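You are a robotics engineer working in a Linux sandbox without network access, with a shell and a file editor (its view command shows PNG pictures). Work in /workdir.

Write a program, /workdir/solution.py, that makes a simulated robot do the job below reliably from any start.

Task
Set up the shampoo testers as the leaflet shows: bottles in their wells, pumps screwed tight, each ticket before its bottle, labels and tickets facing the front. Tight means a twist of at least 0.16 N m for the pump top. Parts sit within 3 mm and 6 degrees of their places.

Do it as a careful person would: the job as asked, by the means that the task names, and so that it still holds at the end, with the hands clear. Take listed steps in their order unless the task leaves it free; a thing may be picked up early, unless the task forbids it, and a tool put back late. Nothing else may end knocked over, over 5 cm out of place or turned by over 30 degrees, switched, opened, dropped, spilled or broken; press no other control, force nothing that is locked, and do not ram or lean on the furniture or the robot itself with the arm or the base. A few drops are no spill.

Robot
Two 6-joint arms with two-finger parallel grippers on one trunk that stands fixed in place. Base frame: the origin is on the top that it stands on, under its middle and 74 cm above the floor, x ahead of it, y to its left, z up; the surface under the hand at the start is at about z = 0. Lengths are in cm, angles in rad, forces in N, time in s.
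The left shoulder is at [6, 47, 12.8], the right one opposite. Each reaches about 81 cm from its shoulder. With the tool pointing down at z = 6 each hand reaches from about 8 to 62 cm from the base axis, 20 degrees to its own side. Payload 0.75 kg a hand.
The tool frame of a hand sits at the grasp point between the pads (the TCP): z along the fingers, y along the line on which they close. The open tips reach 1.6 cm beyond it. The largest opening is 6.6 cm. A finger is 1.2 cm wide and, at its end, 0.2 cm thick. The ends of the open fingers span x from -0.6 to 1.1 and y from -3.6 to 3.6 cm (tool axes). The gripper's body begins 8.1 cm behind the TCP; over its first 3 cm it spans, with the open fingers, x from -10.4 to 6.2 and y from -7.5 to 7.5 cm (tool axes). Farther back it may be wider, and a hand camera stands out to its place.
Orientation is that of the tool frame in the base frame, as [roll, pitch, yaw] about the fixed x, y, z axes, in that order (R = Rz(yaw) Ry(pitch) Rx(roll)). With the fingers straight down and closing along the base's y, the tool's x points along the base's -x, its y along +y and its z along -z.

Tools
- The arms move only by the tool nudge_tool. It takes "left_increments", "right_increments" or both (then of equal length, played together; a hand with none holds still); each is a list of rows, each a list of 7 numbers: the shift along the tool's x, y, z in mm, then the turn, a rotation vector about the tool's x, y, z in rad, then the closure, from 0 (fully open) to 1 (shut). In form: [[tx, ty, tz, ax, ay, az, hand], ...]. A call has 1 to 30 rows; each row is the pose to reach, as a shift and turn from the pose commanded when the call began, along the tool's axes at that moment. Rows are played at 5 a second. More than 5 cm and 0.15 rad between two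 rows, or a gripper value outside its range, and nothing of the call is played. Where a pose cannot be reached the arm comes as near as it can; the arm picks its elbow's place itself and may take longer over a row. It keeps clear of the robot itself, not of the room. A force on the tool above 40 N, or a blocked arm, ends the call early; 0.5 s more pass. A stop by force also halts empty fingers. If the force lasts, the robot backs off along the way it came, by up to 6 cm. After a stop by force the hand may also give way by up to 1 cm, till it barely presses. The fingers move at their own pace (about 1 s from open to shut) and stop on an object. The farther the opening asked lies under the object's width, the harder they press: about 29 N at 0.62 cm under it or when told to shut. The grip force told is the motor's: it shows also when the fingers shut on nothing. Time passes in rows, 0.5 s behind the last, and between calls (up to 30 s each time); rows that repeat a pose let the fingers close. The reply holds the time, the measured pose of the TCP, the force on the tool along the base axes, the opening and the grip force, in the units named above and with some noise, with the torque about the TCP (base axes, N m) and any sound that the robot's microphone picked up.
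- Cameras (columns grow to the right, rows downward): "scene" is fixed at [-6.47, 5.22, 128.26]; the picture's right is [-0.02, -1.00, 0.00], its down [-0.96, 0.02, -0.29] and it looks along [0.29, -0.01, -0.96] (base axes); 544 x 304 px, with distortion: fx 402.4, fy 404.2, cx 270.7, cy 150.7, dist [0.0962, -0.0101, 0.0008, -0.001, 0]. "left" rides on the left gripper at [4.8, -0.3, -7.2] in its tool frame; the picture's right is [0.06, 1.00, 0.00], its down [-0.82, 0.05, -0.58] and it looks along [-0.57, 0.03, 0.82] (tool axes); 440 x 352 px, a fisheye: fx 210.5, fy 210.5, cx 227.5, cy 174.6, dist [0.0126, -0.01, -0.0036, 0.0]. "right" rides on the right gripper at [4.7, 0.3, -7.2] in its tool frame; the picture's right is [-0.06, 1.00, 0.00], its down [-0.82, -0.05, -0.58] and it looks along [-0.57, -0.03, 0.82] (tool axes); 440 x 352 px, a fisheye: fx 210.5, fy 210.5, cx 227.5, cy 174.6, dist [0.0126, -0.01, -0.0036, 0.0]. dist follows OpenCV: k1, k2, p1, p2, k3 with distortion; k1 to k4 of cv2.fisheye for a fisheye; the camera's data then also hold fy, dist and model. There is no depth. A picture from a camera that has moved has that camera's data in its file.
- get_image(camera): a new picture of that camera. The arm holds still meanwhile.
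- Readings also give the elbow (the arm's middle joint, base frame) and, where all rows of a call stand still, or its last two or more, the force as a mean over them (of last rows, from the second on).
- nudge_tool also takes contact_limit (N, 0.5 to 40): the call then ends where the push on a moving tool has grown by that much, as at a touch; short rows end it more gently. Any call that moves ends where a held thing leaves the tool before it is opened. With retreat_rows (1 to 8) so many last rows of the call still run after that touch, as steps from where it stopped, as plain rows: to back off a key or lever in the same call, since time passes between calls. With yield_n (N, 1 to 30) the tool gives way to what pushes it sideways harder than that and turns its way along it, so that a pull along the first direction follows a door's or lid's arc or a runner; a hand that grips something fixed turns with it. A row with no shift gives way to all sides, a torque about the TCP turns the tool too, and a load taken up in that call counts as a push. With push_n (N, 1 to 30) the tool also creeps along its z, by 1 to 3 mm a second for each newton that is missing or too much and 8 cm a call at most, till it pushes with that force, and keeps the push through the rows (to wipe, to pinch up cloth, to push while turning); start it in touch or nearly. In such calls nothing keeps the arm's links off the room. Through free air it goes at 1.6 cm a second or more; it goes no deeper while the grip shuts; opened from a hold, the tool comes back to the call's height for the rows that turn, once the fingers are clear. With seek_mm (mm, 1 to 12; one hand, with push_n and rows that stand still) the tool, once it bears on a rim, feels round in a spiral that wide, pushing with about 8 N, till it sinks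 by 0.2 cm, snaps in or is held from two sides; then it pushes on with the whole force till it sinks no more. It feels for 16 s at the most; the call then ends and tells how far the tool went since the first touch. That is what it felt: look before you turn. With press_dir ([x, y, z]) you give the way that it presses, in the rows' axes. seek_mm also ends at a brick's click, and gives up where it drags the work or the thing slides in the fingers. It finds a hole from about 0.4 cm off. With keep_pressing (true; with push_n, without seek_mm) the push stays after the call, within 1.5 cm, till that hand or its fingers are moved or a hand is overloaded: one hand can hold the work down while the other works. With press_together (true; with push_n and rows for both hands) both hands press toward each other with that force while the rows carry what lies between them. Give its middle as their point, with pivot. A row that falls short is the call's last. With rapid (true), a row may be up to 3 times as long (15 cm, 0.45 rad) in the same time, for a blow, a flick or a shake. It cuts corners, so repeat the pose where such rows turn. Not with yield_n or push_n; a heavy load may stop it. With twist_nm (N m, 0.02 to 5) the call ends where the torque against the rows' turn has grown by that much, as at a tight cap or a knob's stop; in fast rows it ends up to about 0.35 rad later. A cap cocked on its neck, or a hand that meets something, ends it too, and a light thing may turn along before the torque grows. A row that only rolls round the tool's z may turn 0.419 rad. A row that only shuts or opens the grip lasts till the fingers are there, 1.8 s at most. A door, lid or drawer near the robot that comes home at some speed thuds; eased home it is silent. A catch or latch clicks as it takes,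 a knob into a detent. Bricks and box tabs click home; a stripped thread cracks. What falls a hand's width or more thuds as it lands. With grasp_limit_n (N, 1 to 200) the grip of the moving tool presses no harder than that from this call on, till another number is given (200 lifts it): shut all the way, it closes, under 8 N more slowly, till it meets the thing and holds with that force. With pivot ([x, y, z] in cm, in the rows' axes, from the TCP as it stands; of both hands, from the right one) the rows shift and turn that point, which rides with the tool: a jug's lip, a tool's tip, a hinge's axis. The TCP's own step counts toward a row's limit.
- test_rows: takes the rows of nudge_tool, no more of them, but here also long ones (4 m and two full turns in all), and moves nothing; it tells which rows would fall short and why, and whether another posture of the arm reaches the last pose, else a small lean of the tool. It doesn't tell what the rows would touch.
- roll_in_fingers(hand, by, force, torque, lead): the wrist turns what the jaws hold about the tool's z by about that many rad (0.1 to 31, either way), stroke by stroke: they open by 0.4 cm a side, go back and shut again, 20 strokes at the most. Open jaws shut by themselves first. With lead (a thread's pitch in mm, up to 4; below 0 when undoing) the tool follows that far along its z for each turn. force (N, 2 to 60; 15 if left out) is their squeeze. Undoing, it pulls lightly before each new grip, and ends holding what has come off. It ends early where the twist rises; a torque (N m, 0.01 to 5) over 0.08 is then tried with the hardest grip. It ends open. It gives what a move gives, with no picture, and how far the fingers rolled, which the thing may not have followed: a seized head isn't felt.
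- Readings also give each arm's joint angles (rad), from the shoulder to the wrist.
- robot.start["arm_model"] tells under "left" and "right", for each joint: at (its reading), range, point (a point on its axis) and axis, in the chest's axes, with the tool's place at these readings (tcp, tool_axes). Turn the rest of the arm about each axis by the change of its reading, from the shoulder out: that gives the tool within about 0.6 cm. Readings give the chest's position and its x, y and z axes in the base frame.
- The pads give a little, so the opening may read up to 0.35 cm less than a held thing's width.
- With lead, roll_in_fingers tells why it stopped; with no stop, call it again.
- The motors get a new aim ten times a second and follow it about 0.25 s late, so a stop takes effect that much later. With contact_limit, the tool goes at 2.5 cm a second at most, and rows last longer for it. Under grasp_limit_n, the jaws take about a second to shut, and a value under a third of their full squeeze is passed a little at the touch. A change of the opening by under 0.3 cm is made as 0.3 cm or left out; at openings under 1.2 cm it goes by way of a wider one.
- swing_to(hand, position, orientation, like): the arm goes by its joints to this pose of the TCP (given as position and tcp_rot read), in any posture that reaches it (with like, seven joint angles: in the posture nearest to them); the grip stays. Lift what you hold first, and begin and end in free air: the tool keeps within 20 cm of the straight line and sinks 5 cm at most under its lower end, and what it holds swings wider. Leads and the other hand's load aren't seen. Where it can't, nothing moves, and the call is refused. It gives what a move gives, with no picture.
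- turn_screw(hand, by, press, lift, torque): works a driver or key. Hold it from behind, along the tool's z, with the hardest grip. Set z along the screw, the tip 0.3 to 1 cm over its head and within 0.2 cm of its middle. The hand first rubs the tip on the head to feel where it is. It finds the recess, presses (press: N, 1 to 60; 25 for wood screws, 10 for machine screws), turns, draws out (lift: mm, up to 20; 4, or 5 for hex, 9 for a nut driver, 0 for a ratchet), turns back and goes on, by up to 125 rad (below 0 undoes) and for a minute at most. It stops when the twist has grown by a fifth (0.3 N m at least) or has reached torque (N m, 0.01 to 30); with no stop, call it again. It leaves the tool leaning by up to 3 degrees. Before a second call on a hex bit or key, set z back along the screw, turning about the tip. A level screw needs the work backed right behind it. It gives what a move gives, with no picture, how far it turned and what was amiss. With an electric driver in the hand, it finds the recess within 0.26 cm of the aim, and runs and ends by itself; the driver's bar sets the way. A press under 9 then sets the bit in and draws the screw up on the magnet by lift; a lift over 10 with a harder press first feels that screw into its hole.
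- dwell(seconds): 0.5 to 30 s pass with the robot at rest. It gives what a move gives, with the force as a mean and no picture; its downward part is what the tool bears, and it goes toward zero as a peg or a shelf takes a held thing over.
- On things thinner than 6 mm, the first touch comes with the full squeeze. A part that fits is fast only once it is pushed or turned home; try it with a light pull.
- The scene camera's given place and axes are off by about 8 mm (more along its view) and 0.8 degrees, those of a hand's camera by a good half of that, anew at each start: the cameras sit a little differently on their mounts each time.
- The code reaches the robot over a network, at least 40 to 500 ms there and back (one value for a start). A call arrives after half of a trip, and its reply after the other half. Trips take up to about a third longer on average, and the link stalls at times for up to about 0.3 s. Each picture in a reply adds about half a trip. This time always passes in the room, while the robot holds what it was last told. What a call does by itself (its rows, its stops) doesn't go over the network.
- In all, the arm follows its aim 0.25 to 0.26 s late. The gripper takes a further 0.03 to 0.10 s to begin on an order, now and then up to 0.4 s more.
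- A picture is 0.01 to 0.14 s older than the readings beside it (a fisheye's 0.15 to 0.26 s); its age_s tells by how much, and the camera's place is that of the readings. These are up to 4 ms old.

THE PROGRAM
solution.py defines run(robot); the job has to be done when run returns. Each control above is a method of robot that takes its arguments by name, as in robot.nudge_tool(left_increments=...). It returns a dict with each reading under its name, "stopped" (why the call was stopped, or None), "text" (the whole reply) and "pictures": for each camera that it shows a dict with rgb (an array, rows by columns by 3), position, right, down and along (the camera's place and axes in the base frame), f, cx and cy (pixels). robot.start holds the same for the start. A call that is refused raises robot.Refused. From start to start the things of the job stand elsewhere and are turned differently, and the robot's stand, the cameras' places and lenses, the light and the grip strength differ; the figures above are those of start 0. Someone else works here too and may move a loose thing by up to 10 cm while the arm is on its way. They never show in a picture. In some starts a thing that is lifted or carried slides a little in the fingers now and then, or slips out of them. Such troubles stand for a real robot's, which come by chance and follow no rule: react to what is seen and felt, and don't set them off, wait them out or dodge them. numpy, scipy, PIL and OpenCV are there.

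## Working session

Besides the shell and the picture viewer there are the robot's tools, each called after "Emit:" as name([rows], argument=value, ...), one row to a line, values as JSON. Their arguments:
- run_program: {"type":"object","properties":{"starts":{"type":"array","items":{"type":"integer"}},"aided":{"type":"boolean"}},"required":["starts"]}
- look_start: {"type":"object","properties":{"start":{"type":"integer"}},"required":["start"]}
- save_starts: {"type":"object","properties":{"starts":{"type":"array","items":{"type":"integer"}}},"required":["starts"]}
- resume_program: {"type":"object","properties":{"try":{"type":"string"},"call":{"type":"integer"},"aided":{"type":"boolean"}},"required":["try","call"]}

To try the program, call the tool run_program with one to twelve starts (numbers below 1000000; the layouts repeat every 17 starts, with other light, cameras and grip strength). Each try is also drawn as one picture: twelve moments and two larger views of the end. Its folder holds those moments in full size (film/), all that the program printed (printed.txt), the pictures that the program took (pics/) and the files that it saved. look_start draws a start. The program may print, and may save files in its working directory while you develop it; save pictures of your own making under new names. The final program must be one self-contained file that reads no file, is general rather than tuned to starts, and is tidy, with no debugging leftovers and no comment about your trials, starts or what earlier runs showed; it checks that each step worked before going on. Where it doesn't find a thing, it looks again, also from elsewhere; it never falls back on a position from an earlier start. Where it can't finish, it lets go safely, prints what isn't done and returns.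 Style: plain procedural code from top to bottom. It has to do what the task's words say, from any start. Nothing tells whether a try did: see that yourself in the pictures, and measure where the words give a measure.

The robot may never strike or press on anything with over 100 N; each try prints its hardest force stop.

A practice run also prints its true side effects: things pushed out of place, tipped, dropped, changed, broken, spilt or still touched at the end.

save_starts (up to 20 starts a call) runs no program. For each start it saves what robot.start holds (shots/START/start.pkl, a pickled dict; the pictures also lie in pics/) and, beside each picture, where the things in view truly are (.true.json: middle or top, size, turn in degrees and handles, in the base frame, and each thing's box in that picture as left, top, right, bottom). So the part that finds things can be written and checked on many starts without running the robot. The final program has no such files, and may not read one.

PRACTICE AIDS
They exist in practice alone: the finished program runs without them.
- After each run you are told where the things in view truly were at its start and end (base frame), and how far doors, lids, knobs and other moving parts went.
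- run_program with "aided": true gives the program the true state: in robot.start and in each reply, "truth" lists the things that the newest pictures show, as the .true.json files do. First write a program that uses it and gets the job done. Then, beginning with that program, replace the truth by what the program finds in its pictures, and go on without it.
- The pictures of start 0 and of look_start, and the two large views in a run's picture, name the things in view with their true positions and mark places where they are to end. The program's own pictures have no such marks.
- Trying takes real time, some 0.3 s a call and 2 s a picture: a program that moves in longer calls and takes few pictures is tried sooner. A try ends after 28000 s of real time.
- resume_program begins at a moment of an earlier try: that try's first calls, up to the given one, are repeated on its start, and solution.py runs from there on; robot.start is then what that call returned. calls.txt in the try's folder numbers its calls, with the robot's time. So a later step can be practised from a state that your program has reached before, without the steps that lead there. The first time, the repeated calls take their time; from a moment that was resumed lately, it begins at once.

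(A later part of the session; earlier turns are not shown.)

```bash
cd /workdir && ls && wc -l src/*.py && cat src/a_geo.py src/b_shapes.py
```

```text
__pycache__
dbg.py
dev.py
lib.py
montage.py
pics
runs
shots
show.py
solution.py
src
start0
t1.py
t2.py
t3.py
t4.py
t5.py
t6.py
t7.py
t8.py
tmp
truth.py
vis0.py
   90 src/a_geo.py
  134 src/b_shapes.py
   78 src/c_arm.py
  156 src/d_belief.py
  236 src/e_match.py
  694 total
import cv2
import numpy as np
from scipy.spatial.transform import Rotation

inv = np.linalg.inv
norm = np.linalg.norm
rad = np.radians


# ---------------------------------------------------------------- poses

def rx(a):
    c, s = np.cos(a), np.sin(a)
    return np.array([[1, 0, 0], [0, c, -s], [0, s, c]])


def ry(a):
    c, s = np.cos(a), np.sin(a)
    return np.array([[c, 0, s], [0, 1, 0], [-s, 0, c]])


def rz(a):
    c, s = np.cos(a), np.sin(a)
    return np.array([[c, -s, 0], [s, c, 0], [0, 0, 1]])


def pose(R=np.eye(3), p=(0, 0, 0)):
    T = np.eye(4)
    T[:3, :3], T[:3, 3] = R, p
    return T


def shift(x=0, y=0, z=0):
    return pose(p=(x, y, z))


def flat_pose(x, y, yaw, z=0):
    return pose(rz(yaw), (x, y, z))


def apply(T, points):
    return np.asarray(points, float) @ T[:3, :3].T + T[:3, 3]


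def turn(vector):
    return cv2.Rodrigues(np.asarray(vector, float))[0]


def turn_of(R):
    return Rotation.from_matrix(R[:3, :3]).as_rotvec()


def yaw_of(T):
    return np.arctan2(T[1, 0], T[0, 0])


def wrap(a):
    return (a + np.pi) % (2 * np.pi) - np.pi


def unit(v):
    return v / (norm(v, axis=-1, keepdims=True) + 1e-12)


def step_pose(v):
    """The pose for six numbers: a shift and a rotation vector."""
    return pose(turn(v[3:]), v[:3])


def pose_step(T):
    return np.r_[T[:3, 3], turn_of(T)]


def adjoint(T):
    """Turns a small step in the frame T into one in the base frame."""
    A = np.zeros((6, 6))
    A[:3, :3] = A[3:, 3:] = T[:3, :3]
    A[:3, 3:] = np.cross(T[:3, 3], T[:3, :3].T).T
    return A


def between(A, B, s):
    return pose(A[:3, :3] @ turn(s * turn_of(A[:3, :3].T @ B[:3, :3])),
                A[:3, 3] + s * (B[:3, 3] - A[:3, 3]))


def apart(A, B):
    """Distance and angle between two poses."""
    cos = (np.trace(A[:3, :3].T @ B[:3, :3]) - 1) / 2
    return norm(A[:3, 3] - B[:3, 3]), np.arccos(np.clip(cos, -1, 1))


# ---------------------------------------------------------------- shapes (cm)
# A shape is a set of convex solids and of outlines marked on their faces. Each edge carries
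# the change of colour that is met on crossing it inwards. The front of a thing is its -y.

LIGHTER = np.ones(3) / 3
DARKER = -LIGHTER
WHITER = LIGHTER + [1, 0, -1]
HUES = {'fig': np.array([.4, -1, .6]), 'olive': np.array([-.2, 1, -.8]),
        'almond': np.array([.8, 0, -.8])}

STAND_TOP, WELL_PITCH, WELL_Y, SLOT_Y = 3.4, 9.5, 1.75, -4.65
WELL_FLOOR, SLOT_FLOOR = 0.6, 1.7
BOTTLE_TOP, TICKET_TOP, COLLAR_RADIUS, TUBE_TIP = 10.5, 5.2, 1.55, -8.2
REST_PITCH, REST_FLOOR = 7.5, 0.5


def ring(hx, hy, r, z, x=0, y=0, n=6):
    """Corners of a level rectangle of these half sizes, rounded with the radius r."""
    angle = (np.arange(4)[:, None] + (np.arange(n) + .5) / n).ravel() * np.pi / 2
    sx, sy = np.repeat([1, -1, -1, 1], n), np.repeat([1, 1, -1, -1], n)
    return np.c_[x + sx * (hx - r) + r * np.cos(angle), y + sy * (hy - r) + r * np.sin(angle),
                 np.full(4 * n, z)]


def circle(r, z, x=0, y=0):
    return ring(r, r, r, z, x, y)


def rectangle(hx, hy, z, x=0, y=0):
    return ring(hx, hy, 0, z, x, y, 1)


def edge_samples(a, b, face1, face2, inward, contrast, marked, spacing):
    length = norm(b - a, axis=1)
    count = np.maximum(1, np.round(length / spacing)).astype(int)
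    i = np.repeat(np.arange(len(a)), count)
    along = (np.arange(len(i)) - (np.cumsum(count) - count)[i] + .5) / count[i]
    return dict(point=a[i] + (b - a)[i] * along[:, None], tangent=unit(b - a)[i],
                face1=face1[i], face2=face2[i], inward=inward[i], length=(length / count)[i],
                contrast=np.tile(contrast, (len(i), 1)), marked=np.full(len(i), marked))


def solid(rings, contrast, T=np.eye(4), spacing=0.3):
    """A convex solid through a stack of rings."""
    def rows(*arrays):
        return np.concatenate([a.reshape(-1, 3) for a in arrays])

    V = apply(T, np.array(rings))
    W = np.roll(V, -1, 1)
    sides = unit(np.cross(W[1:] - V[:-1], V[1:] - W[:-1]))
    cap = np.tile(T[:3, 2], (1, V.shape[1], 1))
    faces = np.concatenate([-cap, sides, cap])
    face1, face2 = rows(faces[:-1], np.roll(sides, 1, 1)), rows(faces[1:], sides)
    normals = rows(sides, -T[:3, 2], T[:3, 2])
    low, high = rows(V).min(0), rows(V).max(0)
    half = (high - low) / 2
    rounding = max(0, (half[0] + half[1] - (rows(V) @ [1, 1, 0]).max()
                       + (low + half)[:2].sum()) / (2 - np.sqrt(2)))
    return dict(edges=edge_samples(rows(V, V[:-1]), rows(W, V[1:]), face1, face2,
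                                   -unit(face1 + face2), contrast, False, spacing),
                planes=np.c_[normals, (rows(V) @ normals.T).max(0)],
                box=np.r_[low + half, half, min(rounding, half[0], half[1])])


def block(hx, hy, bottom, top, contrast, x=0, y=0, spacing=0.4):
    return solid([rectangle(hx, hy, z, x, y) for z in (bottom, top)], contrast, spacing=spacing)


def marking(outline, contrast, T=np.eye(4), spacing=0.3):
    """An outline on a face, such as the rim of a hole or of a label."""
    V = apply(T, outline)
    W = np.roll(V, -1, 0)
    face = np.tile(T[:3, 2], (len(V), 1))
    return dict(edges=edge_samples(V, W, face, face, unit(np.cross(face, W - V)), contrast,
                                   True, spacing))


def shape(parts):
    out = {key: np.concatenate([p['edges'][key] for p in parts]) for key in parts[0]['edges']}
    out['solids'] = [p['planes'] for p in parts if 'planes' in p]
    out['boxes'] = np.array([p['box'] for p in parts if 'box' in p])
    out['middle'] = (out['point'].min(0) + out['point'].max(0)) / 2
    out['radius'] = norm(out['point'] - out['middle'], axis=1).max()
    return out


def front_face(y):
    return pose(rx(np.pi / 2), (0, y, 0))


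LEAFLET_FACE = pose(rx(rad(62)), (0, -9.65, 0))


def make_shapes():
    places = (-1, 0, 1)
    shapes = {
        'stand': shape(
            [block(14.5, 6.2, 0, STAND_TOP, DARKER)]
            + [marking(rectangle(2.36, 2.36, STAND_TOP, k * WELL_PITCH, WELL_Y), DARKER)
               for k in places]
            + [marking(rectangle(3.16, .24, STAND_TOP, k * WELL_PITCH, SLOT_Y), DARKER)
               for k in places]),
        'rest': shape([block(12, 1.97, 0, 2.2, HUES['almond'])]),
        'holder': shape(
            [block(4, 11.4, 0, .4, WHITER), block(2.2, 11.4, 9.4, 9.8, WHITER)]
            + [block(2.2, .2, .4, 9.4, WHITER, y=y) for y in (-11.2, 11.2)]
            + [marking(circle(.6, 9.8, y=k * 7.55), DARKER) for k in places]),
        'leaflet': shape([solid([rectangle(21, 15, z, y=15) for z in (-.2, 0)], WHITER,
                                LEAFLET_FACE, spacing=1)])}
    pump = [solid([circle(.12, TUBE_TIP), circle(.2, -8.05), circle(.2, -2)], WHITER),
            solid([circle(.2, -2.1), circle(.46, -1.5), circle(.46, .05)], WHITER),
            solid([circle(COLLAR_RADIUS, 0), circle(COLLAR_RADIUS, 1.75), circle(1.43, 1.87)],
                  WHITER),
            solid([circle(1.15, 2.27), circle(1.15, 3.1), circle(.95, 3.3)], WHITER),
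            solid([ring(.3, .28, .15, z, n=3) for z in (1, 2.95)], WHITER,
                  pose(rx(np.pi / 2), (0, 0, 2.9)))]
    shapes['pump'], shapes['pump axis'] = shape(pump), shape(pump[:-1])
    for name, hue in HUES.items():
        bottle = [solid([ring(2.05, 2.05, .87, 0), ring(2.16, 2.16, .97, .15),
                         ring(2.16, 2.16, .97, 8.55), ring(2.08, 2.08, 1.05, 8.71),
                         ring(1.2, 1.2, 1.15, 9.65)], hue),
                  solid([circle(1.09, 9.4), circle(1.09, BOTTLE_TOP)], hue),
                  marking(circle(.75, BOTTLE_TOP), DARKER),
                  marking(rectangle(1.41, 2.75, 0, y=5.65), -hue, front_face(-2.17))]
        ticket = [block(3, .15, 0, TICKET_TOP, hue, spacing=.2),
                  marking(rectangle(2.35, 1.03, 0, y=3.48), -hue, front_face(-.16))]
        shapes[name + ' bottle'], shapes[name + ' body'] = shape(bottle), shape(bottle[:-1])
        shapes[name + ' ticket'], shapes[name + ' card'] = shape(ticket), shape(ticket[:-1])
    return shapes


SHAPES = make_shapes()
```

```bash
cd /workdir && cat src/c_arm.py src/d_belief.py
```

```text
# ---------------------------------------------------------------- the arms' geometry
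# Joints: waist, shoulder, elbow, forearm roll, wrist pitch, wrist roll. The left arm mirrors
# the right one. Only postures with the elbow up and a positive wrist pitch are used.

MIRROR = {'left': -1, 'right': 1}
OTHER = {'left': 'right', 'right': 'left'}
SHOULDER = {'left': np.array([6, 47, 12.8]), 'right': np.array([6, -47, 12.8])}
UPPER_ARM, FOREARM, WRIST_TO_TCP, ELBOW_KINK = 30.594, 30.0, 19.98, 0.1974
JOINT_LOW = np.array([-1.0, -1.6, 0.38, -2.85, 0.3, -2.95])
JOINT_HIGH = np.array([2.2, 1.15, 2.95, 2.85, 2.1, 2.95])
FULL_OPENING = 6.6
DOWN = ry(np.pi)

# A finger from tip to root: z, half width along x, thickness along y.
FINGER = np.array([[1.6, .55, .25], [-1, 1.35, 1.3], [-4.3, 2.7, 2.45], [-5.6, 2.7, 2.6],
                   [-8, 2, 2.6]])
# Spheres (x, y, z, radius) that fill a finger, and the rest of the hand.
FINGER_SPHERES = np.array([[s * x, y, z, r] for s in (-1, 1) for x, y, z, r in [
    (.4, .12, 1.45, .17), (.48, .25, .85, .28), (.55, .42, .15, .42), (.68, .62, -.8, .62),
    (.95, .85, -2, .85), (1.3, 1.15, -3.5, 1.12), (1.5, 1.35, -5.2, 1.28), (.9, 1.4, -7, 1.3)]])
HAND_SPHERES = np.array(
    [[x, y, -9.1, 1.5] for x in (-.8, .8) for y in np.linspace(-6.3, 6.3, 7)]
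    + [[5.2, 0, -7.7, 1.3], [3.3, 0, -8.7, .8], [-1, 0, -11.5, 3.5], [-6, 0, -12.5, 2],
       [-10.4, 0, -11.7, 3.3], [0, 0, -15.5, 4.8], [0, 0, -20, 5.2]])


def links(side, q):
    """The tool's pose, the joints' axes and a point on each axis."""
    m = MIRROR[side]
    waist = rz(m * q[0])
    elbow = SHOULDER[side] + UPPER_ARM * waist @ ry(q[1] + ELBOW_KINK)[:, 2]
    forearm = waist @ ry(q[1] + q[2])
    wrist = elbow + FOREARM * forearm[:, 2]
    rolled = forearm @ rz(m * q[3])
    R = rolled @ ry(q[4]) @ rz(m * q[5])
    axes = np.array([[0, 0, m], waist[:, 1], waist[:, 1], m * forearm[:, 2], rolled[:, 1],
                     m * R[:, 2]])
    points = np.array([SHOULDER[side], SHOULDER[side], elbow, wrist, wrist, wrist])
    return pose(R, wrist + WRIST_TO_TCP * R[:, 2]), axes, points


def forward(side, q):
    return links(side, q)[0]


def inverse(side, T):
    """The joint angles for a pose of the tool; not-a-number where it is out of reach."""
    m = MIRROR[side]
    wrist = T[:3, 3] - WRIST_TO_TCP * T[:3, 2] - SHOULDER[side]
    cos = (wrist @ wrist - UPPER_ARM ** 2 - FOREARM ** 2) / (2 * UPPER_ARM * FOREARM)
    if abs(cos) > 1:
        return np.full(6, np.nan)
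    bend, waist = np.arccos(cos), np.arctan2(wrist[1], wrist[0])
    lean = (np.arctan2(np.hypot(wrist[0], wrist[1]), wrist[2])
            - np.arctan2(FOREARM * np.sin(bend), UPPER_ARM + FOREARM * cos))
    M = (rz(waist) @ ry(lean + bend)).T @ T[:3, :3]
    return np.array([m * waist, lean - ELBOW_KINK, bend + ELBOW_KINK,
                     m * np.arctan2(M[1, 2], M[0, 2]), np.arccos(np.clip(M[2, 2], -1, 1)),
                     m * np.arctan2(M[2, 1], -M[2, 0])])


def joint_room(q):
    """How far the nearest joint is from the end of its range; below 0 if out of reach."""
    return -1 if np.isnan(q[0]) else np.minimum(q - JOINT_LOW, JOINT_HIGH - q).min()


def arm_spheres(side, q, opening):
    """Spheres that fill the fingers, the hand and the arm, in this order."""
    T, _, points = links(side, q)
    finger = FINGER_SPHERES + [0, opening / 2, 0, 0]
    hand = np.r_[finger, finger * [1, -1, 1, 1], HAND_SPHERES]
    along = np.linspace(0, 1, 6)[:-1, None]
    arm = np.r_[points[2] + along * (points[3] - points[2]),
                points[1] + along * (points[2] - points[1])]
    return np.c_[np.r_[apply(T, hand[:, :3]), arm],
                 np.r_[hand[:, 3], [6.5, 5, 3.5, 3.5, 4, 7, 4, 4, 4, 4.5]]]


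# ---------------------------------------------------------------- what the robot believes
# Hands, cameras and things form a tree of poses, kept up to date by one Kalman filter. It also
# learns how far the joints' readings and the cameras' mounts are off.

nodes = {}
belief = {}
FIXED = 1e-4


def spread(shift_cm, turn_deg):
    """A covariance from standard deviations, given as one value or one for each axis."""
    return np.diag(np.r_[np.ones(3) * shift_cm, np.ones(3) * rad(turn_deg)] ** 2)


def loose_on_top(name_or_pose, shift_cm, turn_deg):
    """The covariance, in its own frame, of a thing that may slide and turn on a level top."""
    T = place(name_or_pose) if isinstance(name_or_pose, str) else name_or_pose
    A = adjoint(pose(T[:3, :3].T))
    return A @ spread((shift_cm, shift_cm, FIXED), (FIXED, FIXED, turn_deg)) @ A.T


def add_node(name, T, covariance, parent=None, kind=None):
    if name not in nodes:
        first = len(belief['P'])
        belief['P'] = np.pad(belief['P'], (0, 6))
        nodes[name] = dict(slot=slice(first, first + 6))
    node, P = nodes[name], belief['P']
    node.update(T=T, parent=parent, kind=kind)
    P[node['slot']], P[:, node['slot']] = 0, 0
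    P[node['slot'], node['slot']] = covariance


def forget(name):
    if name in nodes:
        nodes[name]['kind'] = None


def things():
    return [name for name, node in nodes.items() if node['kind']]


def true_joints(side):
    node = nodes[side + ' arm']
    return node['read'] + node['offsets']


def place(name):
    """The pose in the base frame."""
    if name is None:
        return np.eye(4)
    node = nodes[name]
    if 'offsets' in node:
        return forward(node['side'], true_joints(node['side']))
    return place(node['parent']) @ node['T']


def relative(name, to):
    return inv(place(to)) @ place(name)


def sensitivity(name):
    """How the pose in the base frame follows each number of the filter."""
    if name is None:
        return np.zeros((6, len(belief['P'])))
    node = nodes[name]
    S = sensitivity(node['parent'])
    if 'offsets' in node:
        _, axes, points = links(node['side'], true_joints(node['side']))
        S[:, node['slot']] = np.c_[np.cross(points, axes), axes].T
    else:
        S[:, node['slot']] = adjoint(place(name))
    return S


def relative_sensitivity(name, to):
    return inv(adjoint(place(name))) @ (sensitivity(name) - sensitivity(to))


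def uncertainty(name, to=None):
    B = relative_sensitivity(name, to)
    return B @ belief['P'] @ B.T + 1e-12 * np.eye(6)


def loosen(name, covariance):
    slot = nodes[name]['slot']
    belief['P'][slot, slot] += covariance


def attach(name, parent, covariance):
    """From now on the thing moves with this parent."""
    node, F = nodes[name], np.eye(len(belief['P']))
    F[node['slot']] = relative_sensitivity(name, parent)
    node.update(T=relative(name, parent), parent=parent)
    belief['P'] = F @ belief['P'] @ F.T
    loosen(name, covariance)


def accept(name, to, T, covariance):
    """Takes in a better pose T of one node in the frame of another, with its covariance."""
    B, before = relative_sensitivity(name, to), uncertainty(name, to)
    gain = belief['P'] @ B.T @ inv(before)
    for _ in range(3):
        change = gain @ pose_step(inv(relative(name, to)) @ T)
        for node in nodes.values():
            if 'offsets' in node:
                node['offsets'] = node['offsets'] + change[node['slot']]
            else:
                node['T'] = node['T'] @ step_pose(change[node['slot']])
    P = belief['P'] - gain @ (before - covariance) @ gain.T
    belief['P'] = (P + P.T) / 2


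HAND_PLAY = spread(0.05, 0.12)


def reading(reply, side):
    R = Rotation.from_euler('xyz', reply[side + '_tcp_rot']).as_matrix()
    return pose(R, reply[side + '_position'])


def take_readings(reply):
    """Notes where the hands are now; a hand's own small play is new after a longer move."""
    for side in MIRROR:
        arm, hand, P = nodes[side + ' arm'], nodes[side], belief['P']
        before = place(side)
        joints = inverse(side, reading(reply, side))
        if np.isnan(joints[0]):
            joints = np.delete(reply[side + '_joint angles'], 2)
        arm.update(read=joints, opening=reply[side + '_opening'])
        distance, angle = apart(before, place(side))
        keep = 0.95 * np.exp(-distance / 8 - angle / 0.4)
        hand['T'] = step_pose(keep * pose_step(hand['T']))
        P[hand['slot']] *= keep
        P[:, hand['slot']] *= keep
        loosen(side, (1 - keep ** 2) * HAND_PLAY)


def camera_pose(picture):
    axes = np.array([picture['right'], picture['down'], picture['along']]).T
    return pose(Rotation.from_matrix(axes).as_matrix(), picture['position'])


def begin_belief(start):
    nodes.clear()
    belief['P'] = np.zeros((0, 0))
    add_node('scene camera', camera_pose(start['pictures']['scene']), spread((.8, .8, 1.5), .8))
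    for side in MIRROR:
        add_node(side + ' arm', None, np.diag(rad([.8, .5, .6, 2.2, 1.8, 2.6]) ** 2))
        nodes[side + ' arm'].update(side=side, offsets=np.zeros(6),
                                    read=np.delete(start[side + '_joint angles'], 2))
        add_node(side, np.eye(4), HAND_PLAY, side + ' arm')
        mount = inv(reading(start, side)) @ camera_pose(start['pictures'][side])
        add_node(side + ' camera', mount, spread((.3, .3, .7), .4), side)
    take_readings(start)
```

```bash
cd /workdir && cat src/e_match.py lib.py dbg.py dev.py truth.py show.py
```

```text
# ---------------------------------------------------------------- matching shapes to pictures

def project(view, X):
    """Pixels of points that are given in the camera's frame."""
    x, y, z, k = X[..., 0], X[..., 1], X[..., 2], view['dist']
    if view['model'] == 'fisheye':
        r = np.hypot(x, y) + 1e-9
        t = np.arctan2(r, z)
        s = np.minimum(t, 1.5) ** 2
        scale = t * (1 + s * (k[0] + s * (k[1] + s * (k[2] + s * k[3])))) / r
        u, v = x * scale, y * scale
    else:
        a, b = x / np.maximum(z, 1e-3), y / np.maximum(z, 1e-3)
        s = np.minimum(a * a + b * b, 2)
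        scale = 1 + s * (k[0] + s * (k[1] + s * k[4]))
        u = a * scale + 2 * k[2] * a * b + k[3] * (s + 2 * a * a)
        v = b * scale + k[2] * (s + 2 * b * b) + 2 * k[3] * a * b
    uv = np.stack([view['cx'] + view['f'] * u, view['cy'] + view['fy'] * v], -1)
    return np.clip(uv, -2000, 2000).astype(np.float32)


def pixels(view, points):
    return project(view, apply(inv(view['pose']), points))


def sample(image, uv, how=cv2.INTER_LINEAR):
    if uv.ndim == 2:
        return sample(image, uv[None], how)[0]
    return cv2.remap(image, uv.astype(np.float32), None, how)


def free_pixels(view, camera):
    """Marks the pixels that show neither the lens's rim nor the robot."""
    mask = np.ones(view['rgb'].shape[:2], np.uint8)
    if view['model'] == 'fisheye':
        rows, columns = np.indices(mask.shape)
        mask[np.hypot(columns - view['cx'], rows - view['cy']) > 1.08 * view['f']] = 0
    for side in MIRROR:
        opening = nodes[side + ' arm']['opening']
        if side == camera:
            z = np.linspace(FINGER[0, 0], FINGER[-1, 0], 25)
            width, depth = (np.interp(-z, -FINGER[:, 0], FINGER[:, k]) for k in (1, 2))
            for sign in (-1, 1):
                corners = np.array([np.c_[s * width, sign * (opening / 2 + t * depth), z]
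                                    for s in (-1, 1) for t in (0, 1)])
                uv = pixels(view, apply(place(side), corners)).astype(np.int32)
                for k in range(len(z) - 1):
                    cv2.fillConvexPoly(mask, cv2.convexHull(uv[:, k:k + 2].reshape(-1, 2)), 0)
        else:
            for sphere in arm_spheres(side, true_joints(side), opening):
                X = apply(inv(view['pose']), sphere[:3])
                if X[2] > 3:
                    size = 1.15 * view['f'] * sphere[3] / norm(X)
                    cv2.circle(mask, tuple(project(view, X).astype(int)), int(size + 1), 0, -1)
    return cv2.erode(mask, np.ones((7, 7), np.uint8), borderValue=0)


def make_view(picture, camera):
    """A picture made ready for matching: the top's colour is scaled to (1, 1, 1)."""
    view = dict(picture, camera=camera, pose=place(camera + ' camera'))
    view['mask'] = free_pixels(view, camera)
    image = picture['rgb'].astype(np.float32)
    seen = image[view['mask'] > 0]
    bright = seen[seen.mean(1) >= np.median(seen.mean(1))] + 1
    cast = np.median(bright / bright.mean(1, keepdims=True), 0)
    view['image'] = cv2.GaussianBlur(image / cast / np.median(bright.mean(1)), (0, 0), 0.7)
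    soft = cv2.GaussianBlur(view['image'], (0, 0), 1.3)
    weight = (view['mask'] / 8 / (soft.mean(2) + .25))[..., None].astype(np.float32)
    view['slopes'] = [cv2.Sobel(soft, -1, *axis) * weight for axis in ((1, 0), (0, 1))]
    if camera in MIRROR:
        view['read'] = nodes[camera + ' arm']['read']
    return view


def blocked(eye, points, kind, T):
    """Which lines of sight from the eye to the points pass through this thing."""
    form, back = SHAPES[kind], inv(T)
    eye, points = apply(back, eye), apply(back, points)
    rays = unit(points - eye)
    near = np.flatnonzero(norm(np.cross(form['middle'] - eye, rays), axis=1) < form['radius'])
    hit = np.zeros(len(points), bool)
    for planes in form['solids'] if len(near) else []:
        a = planes[:, :3] @ eye - planes[:, 3] + .02
        b = points[near] @ planes[:, :3].T - planes[:, 3] + .02
        t = a / np.where(a == b, 1e-9, a - b)
        enters = np.where((a > 0) & (b <= 0), t, 0).max(1)
        leaves = np.where((a <= 0) & (b > 0), t, 1).min(1)
        hit[near] |= (enters < leaves) & ~((a > 0) & (b > 0)).any(1)
    return hit


def visible_edges(view, kind, T, others):
    """The samples of the thing's outline and markings that this view should show."""
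    form, eye = SHAPES[kind], view['pose'][:3, 3]
    sight = unit(apply(inv(T), eye) - form['point'])
    facing1, facing2 = (sight * form['face1']).sum(1), (sight * form['face2']).sum(1)
    i = np.flatnonzero(np.where(form['marked'], facing1 > .2, facing1 * facing2 < 0))
    if len(i):
        i = i[sample(view['mask'], pixels(view, apply(T, form['point'][i])), cv2.INTER_NEAREST) > 0]
    outline = ~form['marked'][i, None]
    beside = form['point'][i] - outline * (.03 * form['inward'][i] + 40 * sight[i])
    i = i[~blocked(eye, apply(T, beside), kind, T)]
    for other in others:
        i = i[~blocked(eye, apply(T, form['point'][i]), *other)]
    return i


def edge_geometry(view, kind, T, i):
    """Pixels, inward normals, weights and Jacobians (for a step in the thing's frame)."""
    form, A = SHAPES[kind], inv(view['pose']) @ T
    points = form['point'][i]
    uv = project(view, apply(A, points))
    G = np.stack([project(view, apply(A, points + d)) - uv for d in np.eye(3) / 50], -1) * 50
    tangent = np.einsum('nij,nj->ni', G, form['tangent'][i])
    weight = np.minimum(norm(tangent, axis=1) * form['length'][i], 4) / 4
    normal = unit(tangent)[:, ::-1] * [-1, 1]
    normal *= np.sign(np.einsum('ni,nij,nj->n', normal, G, form['inward'][i]))[:, None]
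    pull = np.einsum('ni,nij->nj', normal, G)
    return uv, normal, weight, np.c_[pull, np.cross(points, pull)]


def find_edges(view, uv, normal, contrast, reach):
    """Offsets along the normals to the likeliest edges, and how clear those are (0 to 1)."""
    step = 0.5
    offsets = np.arange(-reach - 1, reach + 1.01, step)
    line = uv[:, None] + normal[:, None] * offsets[:, None]
    sideways = (normal[:, ::-1] * [-1, 1])[:, None]
    profile = sum(sample(view['image'], line + k * sideways) for k in (-1.5, 0, 1.5)) / 3
    value = np.einsum('nsc,nc->ns', profile, contrast)
    slope = (value[:, 2:] - value[:, :-2]) / (2 * step)
    peak = ((slope[:, 1:-1] >= slope[:, :-2]) & (slope[:, 1:-1] > slope[:, 2:])
            & (sample(view['mask'], line[:, 2:-2], cv2.INTER_NEAREST) > 0))
    strength = peak * np.maximum(slope[:, 1:-1], 0) / (profile.mean(2)[:, 2:-2] + .25)
    offsets = offsets[2:-2]
    j = (strength / (strength + .06) * np.exp(-.8 * (offsets / reach) ** 2)).argmax(1)
    k = np.arange(len(j))
    a, b, c = slope[k, j], slope[k, j + 1], slope[k, j + 2]
    fraction = np.clip(.5 * (a - c) / np.minimum(a - 2 * b + c, -1e-9), -.5, .5)
    return offsets[j] + step * fraction, strength[k, j] ** 2 / (strength[k, j] ** 2 + .02 ** 2)


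def edge_scores(views, kind, T, others, steps):
    """How well the edges fit for each of these steps away from the pose T."""
    form, total = SHAPES[kind], np.zeros(len(steps))
    turns = Rotation.from_rotvec(steps[:, 3:]).as_matrix()
    for view in views:
        i = visible_edges(view, kind, T, others)
        i = i[::1 + len(i) // 160]
        if len(i):
            _, normal, weight, _ = edge_geometry(view, kind, T, i)
            moved = form['point'][i] @ turns.transpose(0, 2, 1) + steps[:, None, :3]
            uv = project(view, apply(inv(view['pose']) @ T, moved))
            response = sum(np.einsum('snc,nc->sn', sample(view['slopes'][k], uv),
                                     form['contrast'][i] * normal[:, k, None]) for k in (0, 1))
            total += response / (abs(response) + .04) @ weight
    return total


def search_widely(views, kind, T, covariance, others, tries):
    """The best of many poses drawn from the uncertainty, narrowed down round by round."""
    random = np.random.default_rng(0)
    values, vectors = np.linalg.eigh(covariance)
    root = vectors * np.sqrt(np.maximum(values, 0))
    best = np.zeros((1, 6))
    for scale in (1.2, .6, .35, .2, .1):
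        draws = np.repeat(best, tries // len(best), 0)
        draws = np.r_[best, draws + scale * random.normal(size=draws.shape)]
        scores = edge_scores(views, kind, T, others, draws @ root.T)
        scores -= .004 * abs(scores).max() * (draws ** 2).sum(1)
        best = draws[np.argsort(-scores)[:6]]
        tries = max(tries // 2, 180)
    return root @ best[0]


MATCH_FLOOR = spread(0.03, 0.15)


def match(views, kind, T, covariance, others=()):
    """Fits a thing's pose to the views, given a guess and its covariance.

    Returns the pose, its covariance, the share of the edges that were found and their amount."""
    covariance = covariance + 1e-10 * np.eye(6)
    form, doubt, shown = SHAPES[kind], 0, []
    for view in views:
        i = visible_edges(view, kind, T, others)
        if len(i) >= 8:
            J = edge_geometry(view, kind, T, i)[3]
            doubt = max(doubt, np.sqrt(np.einsum('ni,ij,nj->n', J, covariance, J).mean()))
            shown.append(view)
    nothing = dict(T=T, covariance=covariance, quality=0, amount=0)
    if not shown:
        return nothing
    change = np.zeros(6)
    if doubt > 1.5:
        tries = int(np.clip(200 * doubt, 400, 2400))
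        change = search_widely(shown, kind, T, covariance, others, tries)
    for reach in (5, 4, 3, 2, 2) if doubt > 1.5 else (4, 3, 2, 2):
        found = []
        for view in shown:
            guess = T @ step_pose(change)
            i = visible_edges(view, kind, guess, others)
            if len(i):
                uv, normal, weight, J = edge_geometry(view, kind, guess, i)
                found.append((J, weight) + find_edges(view, uv, normal, form['contrast'][i], reach))
        if not found:
            return nothing
        J, weight, offset, clear = (np.concatenate(column) for column in zip(*found))
        target = offset + J @ change
        for _ in range(4):
            w = weight * clear / (1 + ((target - J @ change) / (reach / 4)) ** 2)
            H = J.T @ (J * w[:, None])
            damp = np.eye(6) - H @ inv(H + inv(MATCH_FLOOR))
            after = inv(inv(covariance) + damp @ H)
            change = after @ damp @ (J.T @ (w * target))
    quality = (weight * clear) @ (abs(target - J @ change) < 1) / weight.sum()
    return dict(T=T @ step_pose(change), covariance=(after + after.T) / 2, quality=quality,
                amount=weight.sum())


def surroundings(but=()):
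    return [(nodes[name]['kind'], place(name)) for name in things() if name not in but]


def track(view, name, least=0.5):
    """Matches a known thing in a new view and learns from it if it is there. Returns the fit."""
    camera = view['camera'] + ' camera'
    view['pose'] = place(camera)
    fit = match([view], nodes[name]['kind'], place(name), uncertainty(name, camera),
                surroundings([name]))
    fit['good'] = fit['quality'] >= least and fit['amount'] >= 12
    if fit['good']:
        accept(name, camera, inv(view['pose']) @ fit['T'], fit['covariance'])
        view['pose'] = place(camera)
    return fit
import glob as _g
for _f in sorted(_g.glob('/workdir/src/*.py')): exec(compile(open(_f).read(),_f,'exec'))
from lib import *
from show import sheet, gam
import pickle, json, time
np.set_printoptions(linewidth=200,suppress=True,precision=2)
def overlay(view,objs,scale=2):
    im=gam(view['rgb']); 
    if 'mask' in view: im=np.where(view['mask'][...,None]>0,im,(im*.6+[0,0,40]).astype(np.uint8))
    im=cv2.resize(im,None,fx=scale,fy=scale,interpolation=cv2.INTER_CUBIC)
    for k,(kind,T) in enumerate(objs):
        i=visible_edges(view,kind,T,objs[:k]+objs[k+1:])
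        if len(i):
          for u in pixels(view,apply(T,SHAPES[kind]['point'][i])): cv2.circle(im,tuple(np.round((u+.5)*scale-.5).astype(int)),1 if scale>2 else 0,(255,0,0),-1)
    return im
def truth_pose(t):
    return flat_pose(t['centre'][0],t['centre'][1],rad(t['yaw']),t['foot_top_z'][0])
def truth_kind(t):
    n=t['name']; hue=[k for k in HUES if k in n]
    if hue: return hue[0]+(' bottle' if 'tester' in n else ' ticket')
    return {'tester stand':'stand','ticket rest':'rest','pump holder':'holder','leaflet':'leaflet','pump top':'pump'}.get(n)
import numpy as np, pickle, cv2
from scipy.spatial.transform import Rotation as Rot
SIDE={'left':-1,'right':1}
UP,FORE,HAND,BEND=30.594,30.0,19.98,0.1974
def rz(a): c,s=np.cos(a),np.sin(a); return np.array([[c,-s,0],[s,c,0],[0,0,1.]])
def ry(a): c,s=np.cos(a),np.sin(a); return np.array([[c,0,s],[0,1,0],[-s,0,c]])
def rx(a): c,s=np.cos(a),np.sin(a); return np.array([[1,0,0],[0,c,-s],[0,s,c]])
def pose(R=np.eye(3),p=(0,0,0)):
    T=np.eye(4); T[:3,:3]=R; T[:3,3]=p; return T
inv=np.linalg.inv
def sh(h): return np.array([6,-47*SIDE[h],12.8])
def fk(h,q):
    s=SIDE[h]; A=rz(s*q[0]); e=sh(h)+A@ry(q[1]+BEND)[:,2]*UP
    B=A@ry(q[1]+q[2]); w=e+B[:,2]*FORE
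    R=B@rz(s*q[3])@ry(q[4])@rz(s*q[5])
    return pose(R,w+R[:,2]*HAND)
def ik(h,T):
    s=SIDE[h]; w=T[:3,3]-T[:3,2]*HAND-sh(h)
    a=np.arctan2(w[1],w[0]); r=np.hypot(w[0],w[1]); d=np.linalg.norm(w)
    c=(d*d-UP**2-FORE**2)/(2*UP*FORE)
    if abs(c)>1: return None
    e=np.arccos(c); u=np.arctan2(r,w[2])-np.arctan2(FORE*np.sin(e),UP+FORE*c)
    M=(rz(a)@ry(u+e)).T@T[:3,:3]
    return np.array([s*a,u-BEND,e+BEND,s*np.arctan2(M[1,2],M[0,2]),np.arccos(np.clip(M[2,2],-1,1)),s*np.arctan2(M[2,1],-M[2,0])])
def read(r,h): return pose(Rot.from_euler('xyz',r[h+'_tcp_rot']).as_matrix(),r[h+'_position'])
def joints(r,h): return np.delete(r[h+'_joint angles'],2)
DOWN=ry(np.pi)
CMD={}; GRIP={'left':0,'right':0}; LOG=[]
def row(h,T):
    D=inv(CMD[h])@T
    return [*(D[:3,3]*10).tolist(),*Rot.from_matrix(D[:3,:3]).as_rotvec().tolist(),GRIP[h]]
def swing(robot,h,T,like=None):
    q=ik(h,T)
    r=robot.swing_to(hand=h,position=T[:3,3].tolist(),orientation=Rot.from_matrix(T[:3,:3]).as_euler('xyz').tolist(),like=np.insert(q,2,0).tolist())
    CMD[h]=T.copy(); return r
def line(robot,h,T,step=3.0,**kw):
    A=CMD[h]; rv=Rot.from_matrix(A[:3,:3].T@T[:3,:3]).as_rotvec(); d=T[:3,3]-A[:3,3]
    n=int(max(1,np.ceil(np.linalg.norm(d)/step),np.ceil(np.linalg.norm(rv)/0.14)))
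    Ts=[pose(A[:3,:3]@Rot.from_rotvec(rv*k/n).as_matrix(),A[:3,3]+d*k/n) for k in range(1,n+1)]+[T]
    for i in range(0,len(Ts),30):
        r=robot.nudge_tool(**{h+'_increments':[row(h,X) for X in Ts[i:i+30]]},**kw)
        CMD[h]=Ts[i:i+30][-1].copy()
        if r['stopped']: print('STOP',r['stopped']); break
    return r
def snap(robot,h,r,tag=''):
    g=robot.get_image(camera=h)
    LOG.append(dict(h=h,pic=g['pictures'][h],r={k:v for k,v in r.items() if k not in('text','pictures','truth')},truth=g.get('truth'),tag=tag,cmd={k:v.copy() for k,v in CMD.items()}))
def save(): pickle.dump(LOG,open('log.pkl','wb'))
def campose(p): return pose(np.array([p['right'],p['down'],p['along']]).T,p['position'])
def proj(p,X):
    """camera-frame points -> pixels"""
    x,y,z=X[...,0],X[...,1],X[...,2]; k=p['dist']
    if p['model']=='fisheye':
        r=np.hypot(x,y)+1e-9; t=np.arctan2(r,z); t2=t*t
        s=t*(1+t2*(k[0]+t2*(k[1]+t2*(k[2]+t2*k[3]))))/r; u,v=x*s,y*s
    else:
        a,b=x/z,y/z; r2=a*a+b*b; s=1+r2*(k[0]+r2*(k[1]+r2*k[4]))
        u=a*s+2*k[2]*a*b+k[3]*(r2+2*a*a); v=b*s+k[2]*(r2+2*b*b)+2*k[3]*a*b
    return np.stack([p['cx']+p['f']*u,p['cy']+p['fy']*v],-1)
def xf(T,X): return np.asarray(X,float)@T[:3,:3].T+T[:3,3]
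def view(p,T,xr,yr,ppc,C=None):
    """picture of the plane z=0 of frame T"""
    C=campose(p) if C is None else C
    gx,gy=np.meshgrid(np.arange(xr[0],xr[1],1/ppc),np.arange(yr[0],yr[1],1/ppc))
    uv=proj(p,xf(inv(C)@T,np.stack([gx,gy,0*gx],-1))).astype(np.float32)
    return cv2.remap(p['rgb'],uv[...,0],uv[...,1],cv2.INTER_CUBIC)
def grid(im,xr,yr,ppc,step=2):
    im=im.copy(); o=im.copy()
    for x in np.arange(np.ceil(xr[0]/step)*step,xr[1],step):
        u=int(round((x-xr[0])*ppc)); cv2.line(o,(u,0),(u,im.shape[0]),(255,255,0),1); cv2.putText(im,f'{x:g}',(u+2,im.shape[0]-4),0,0.35,(255,0,0),1)
    for y in np.arange(np.ceil(yr[0]/step)*step,yr[1],step):
        v=int(round((y-yr[0])*ppc)); cv2.line(o,(0,v),(im.shape[1],v),(255,255,0),1); cv2.putText(im,f'{y:g}',(2,v-2),0,0.35,(255,0,0),1)
    return cv2.addWeighted(im,0.75,o,0.25,0)
import json
def truth(i):
    d={}
    out=[]
    for c in ('scene','left','right'):
        for t in json.load(open(f'shots/{i}/pics/000_{c}.true.json'))['things']:
            k=(t['name'],tuple(t['centre']))
            if k not in d:
                d[k]=1; out.append(t)
    return out
if __name__=='__main__':
    import collections
    by=collections.defaultdict(list)
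    for i in range(17):
        for t in truth(i):
            by[t['name']].append((i,t))
    for n,l in by.items():
        print(n,l[0][1]['size'], [k for k in l[0][1] if k not in('name','centre','size','yaw','tilt','foot_top_z','box')])
        if 'ticket' in n and 'rest' not in n: continue
        print('   '+' | '.join(f"{i}:{t['centre']} {t['yaw']:.0f}"+(f" t{t['tilt']}" if t['tilt'] else '') for i,t in l))
import sys,pickle,cv2,numpy as np
def sheet(ims,cols,scale=1.0,out='tmp/a.png',labels=None):
    ims=[cv2.resize(i,None,fx=scale,fy=scale,interpolation=cv2.INTER_CUBIC if scale>1 else cv2.INTER_AREA) for i in ims]
    H=max(i.shape[0] for i in ims); W=max(i.shape[1] for i in ims)
    ims=[np.pad(i,((0,H-i.shape[0]),(0,W-i.shape[1]),(0,0))) for i in ims]
    if labels:
        for i,l in zip(ims,labels): cv2.putText(i,str(l),(4,16),0,0.5,(255,255,0),1)
    while len(ims)%cols: ims.append(np.zeros_like(ims[0]))
    cv2.imwrite(out,np.vstack([np.hstack(ims[i:i+cols]) for i in range(0,len(ims),cols)])[:,:,::-1])
def gam(im,g=0.7): return (255*(im/255.)**g).astype(np.uint8)
if __name__=='__main__':
    L=pickle.load(open(sys.argv[1]+'/log.pkl','rb'))
    idx=eval(sys.argv[2]); cols=int(sys.argv[3]); sc=float(sys.argv[4])
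    sheet([gam(L[i]['pic']['rgb']) for i in idx],cols,sc,labels=[f"{i} {L[i]['h']} {L[i]['tag']}" for i in idx])
```

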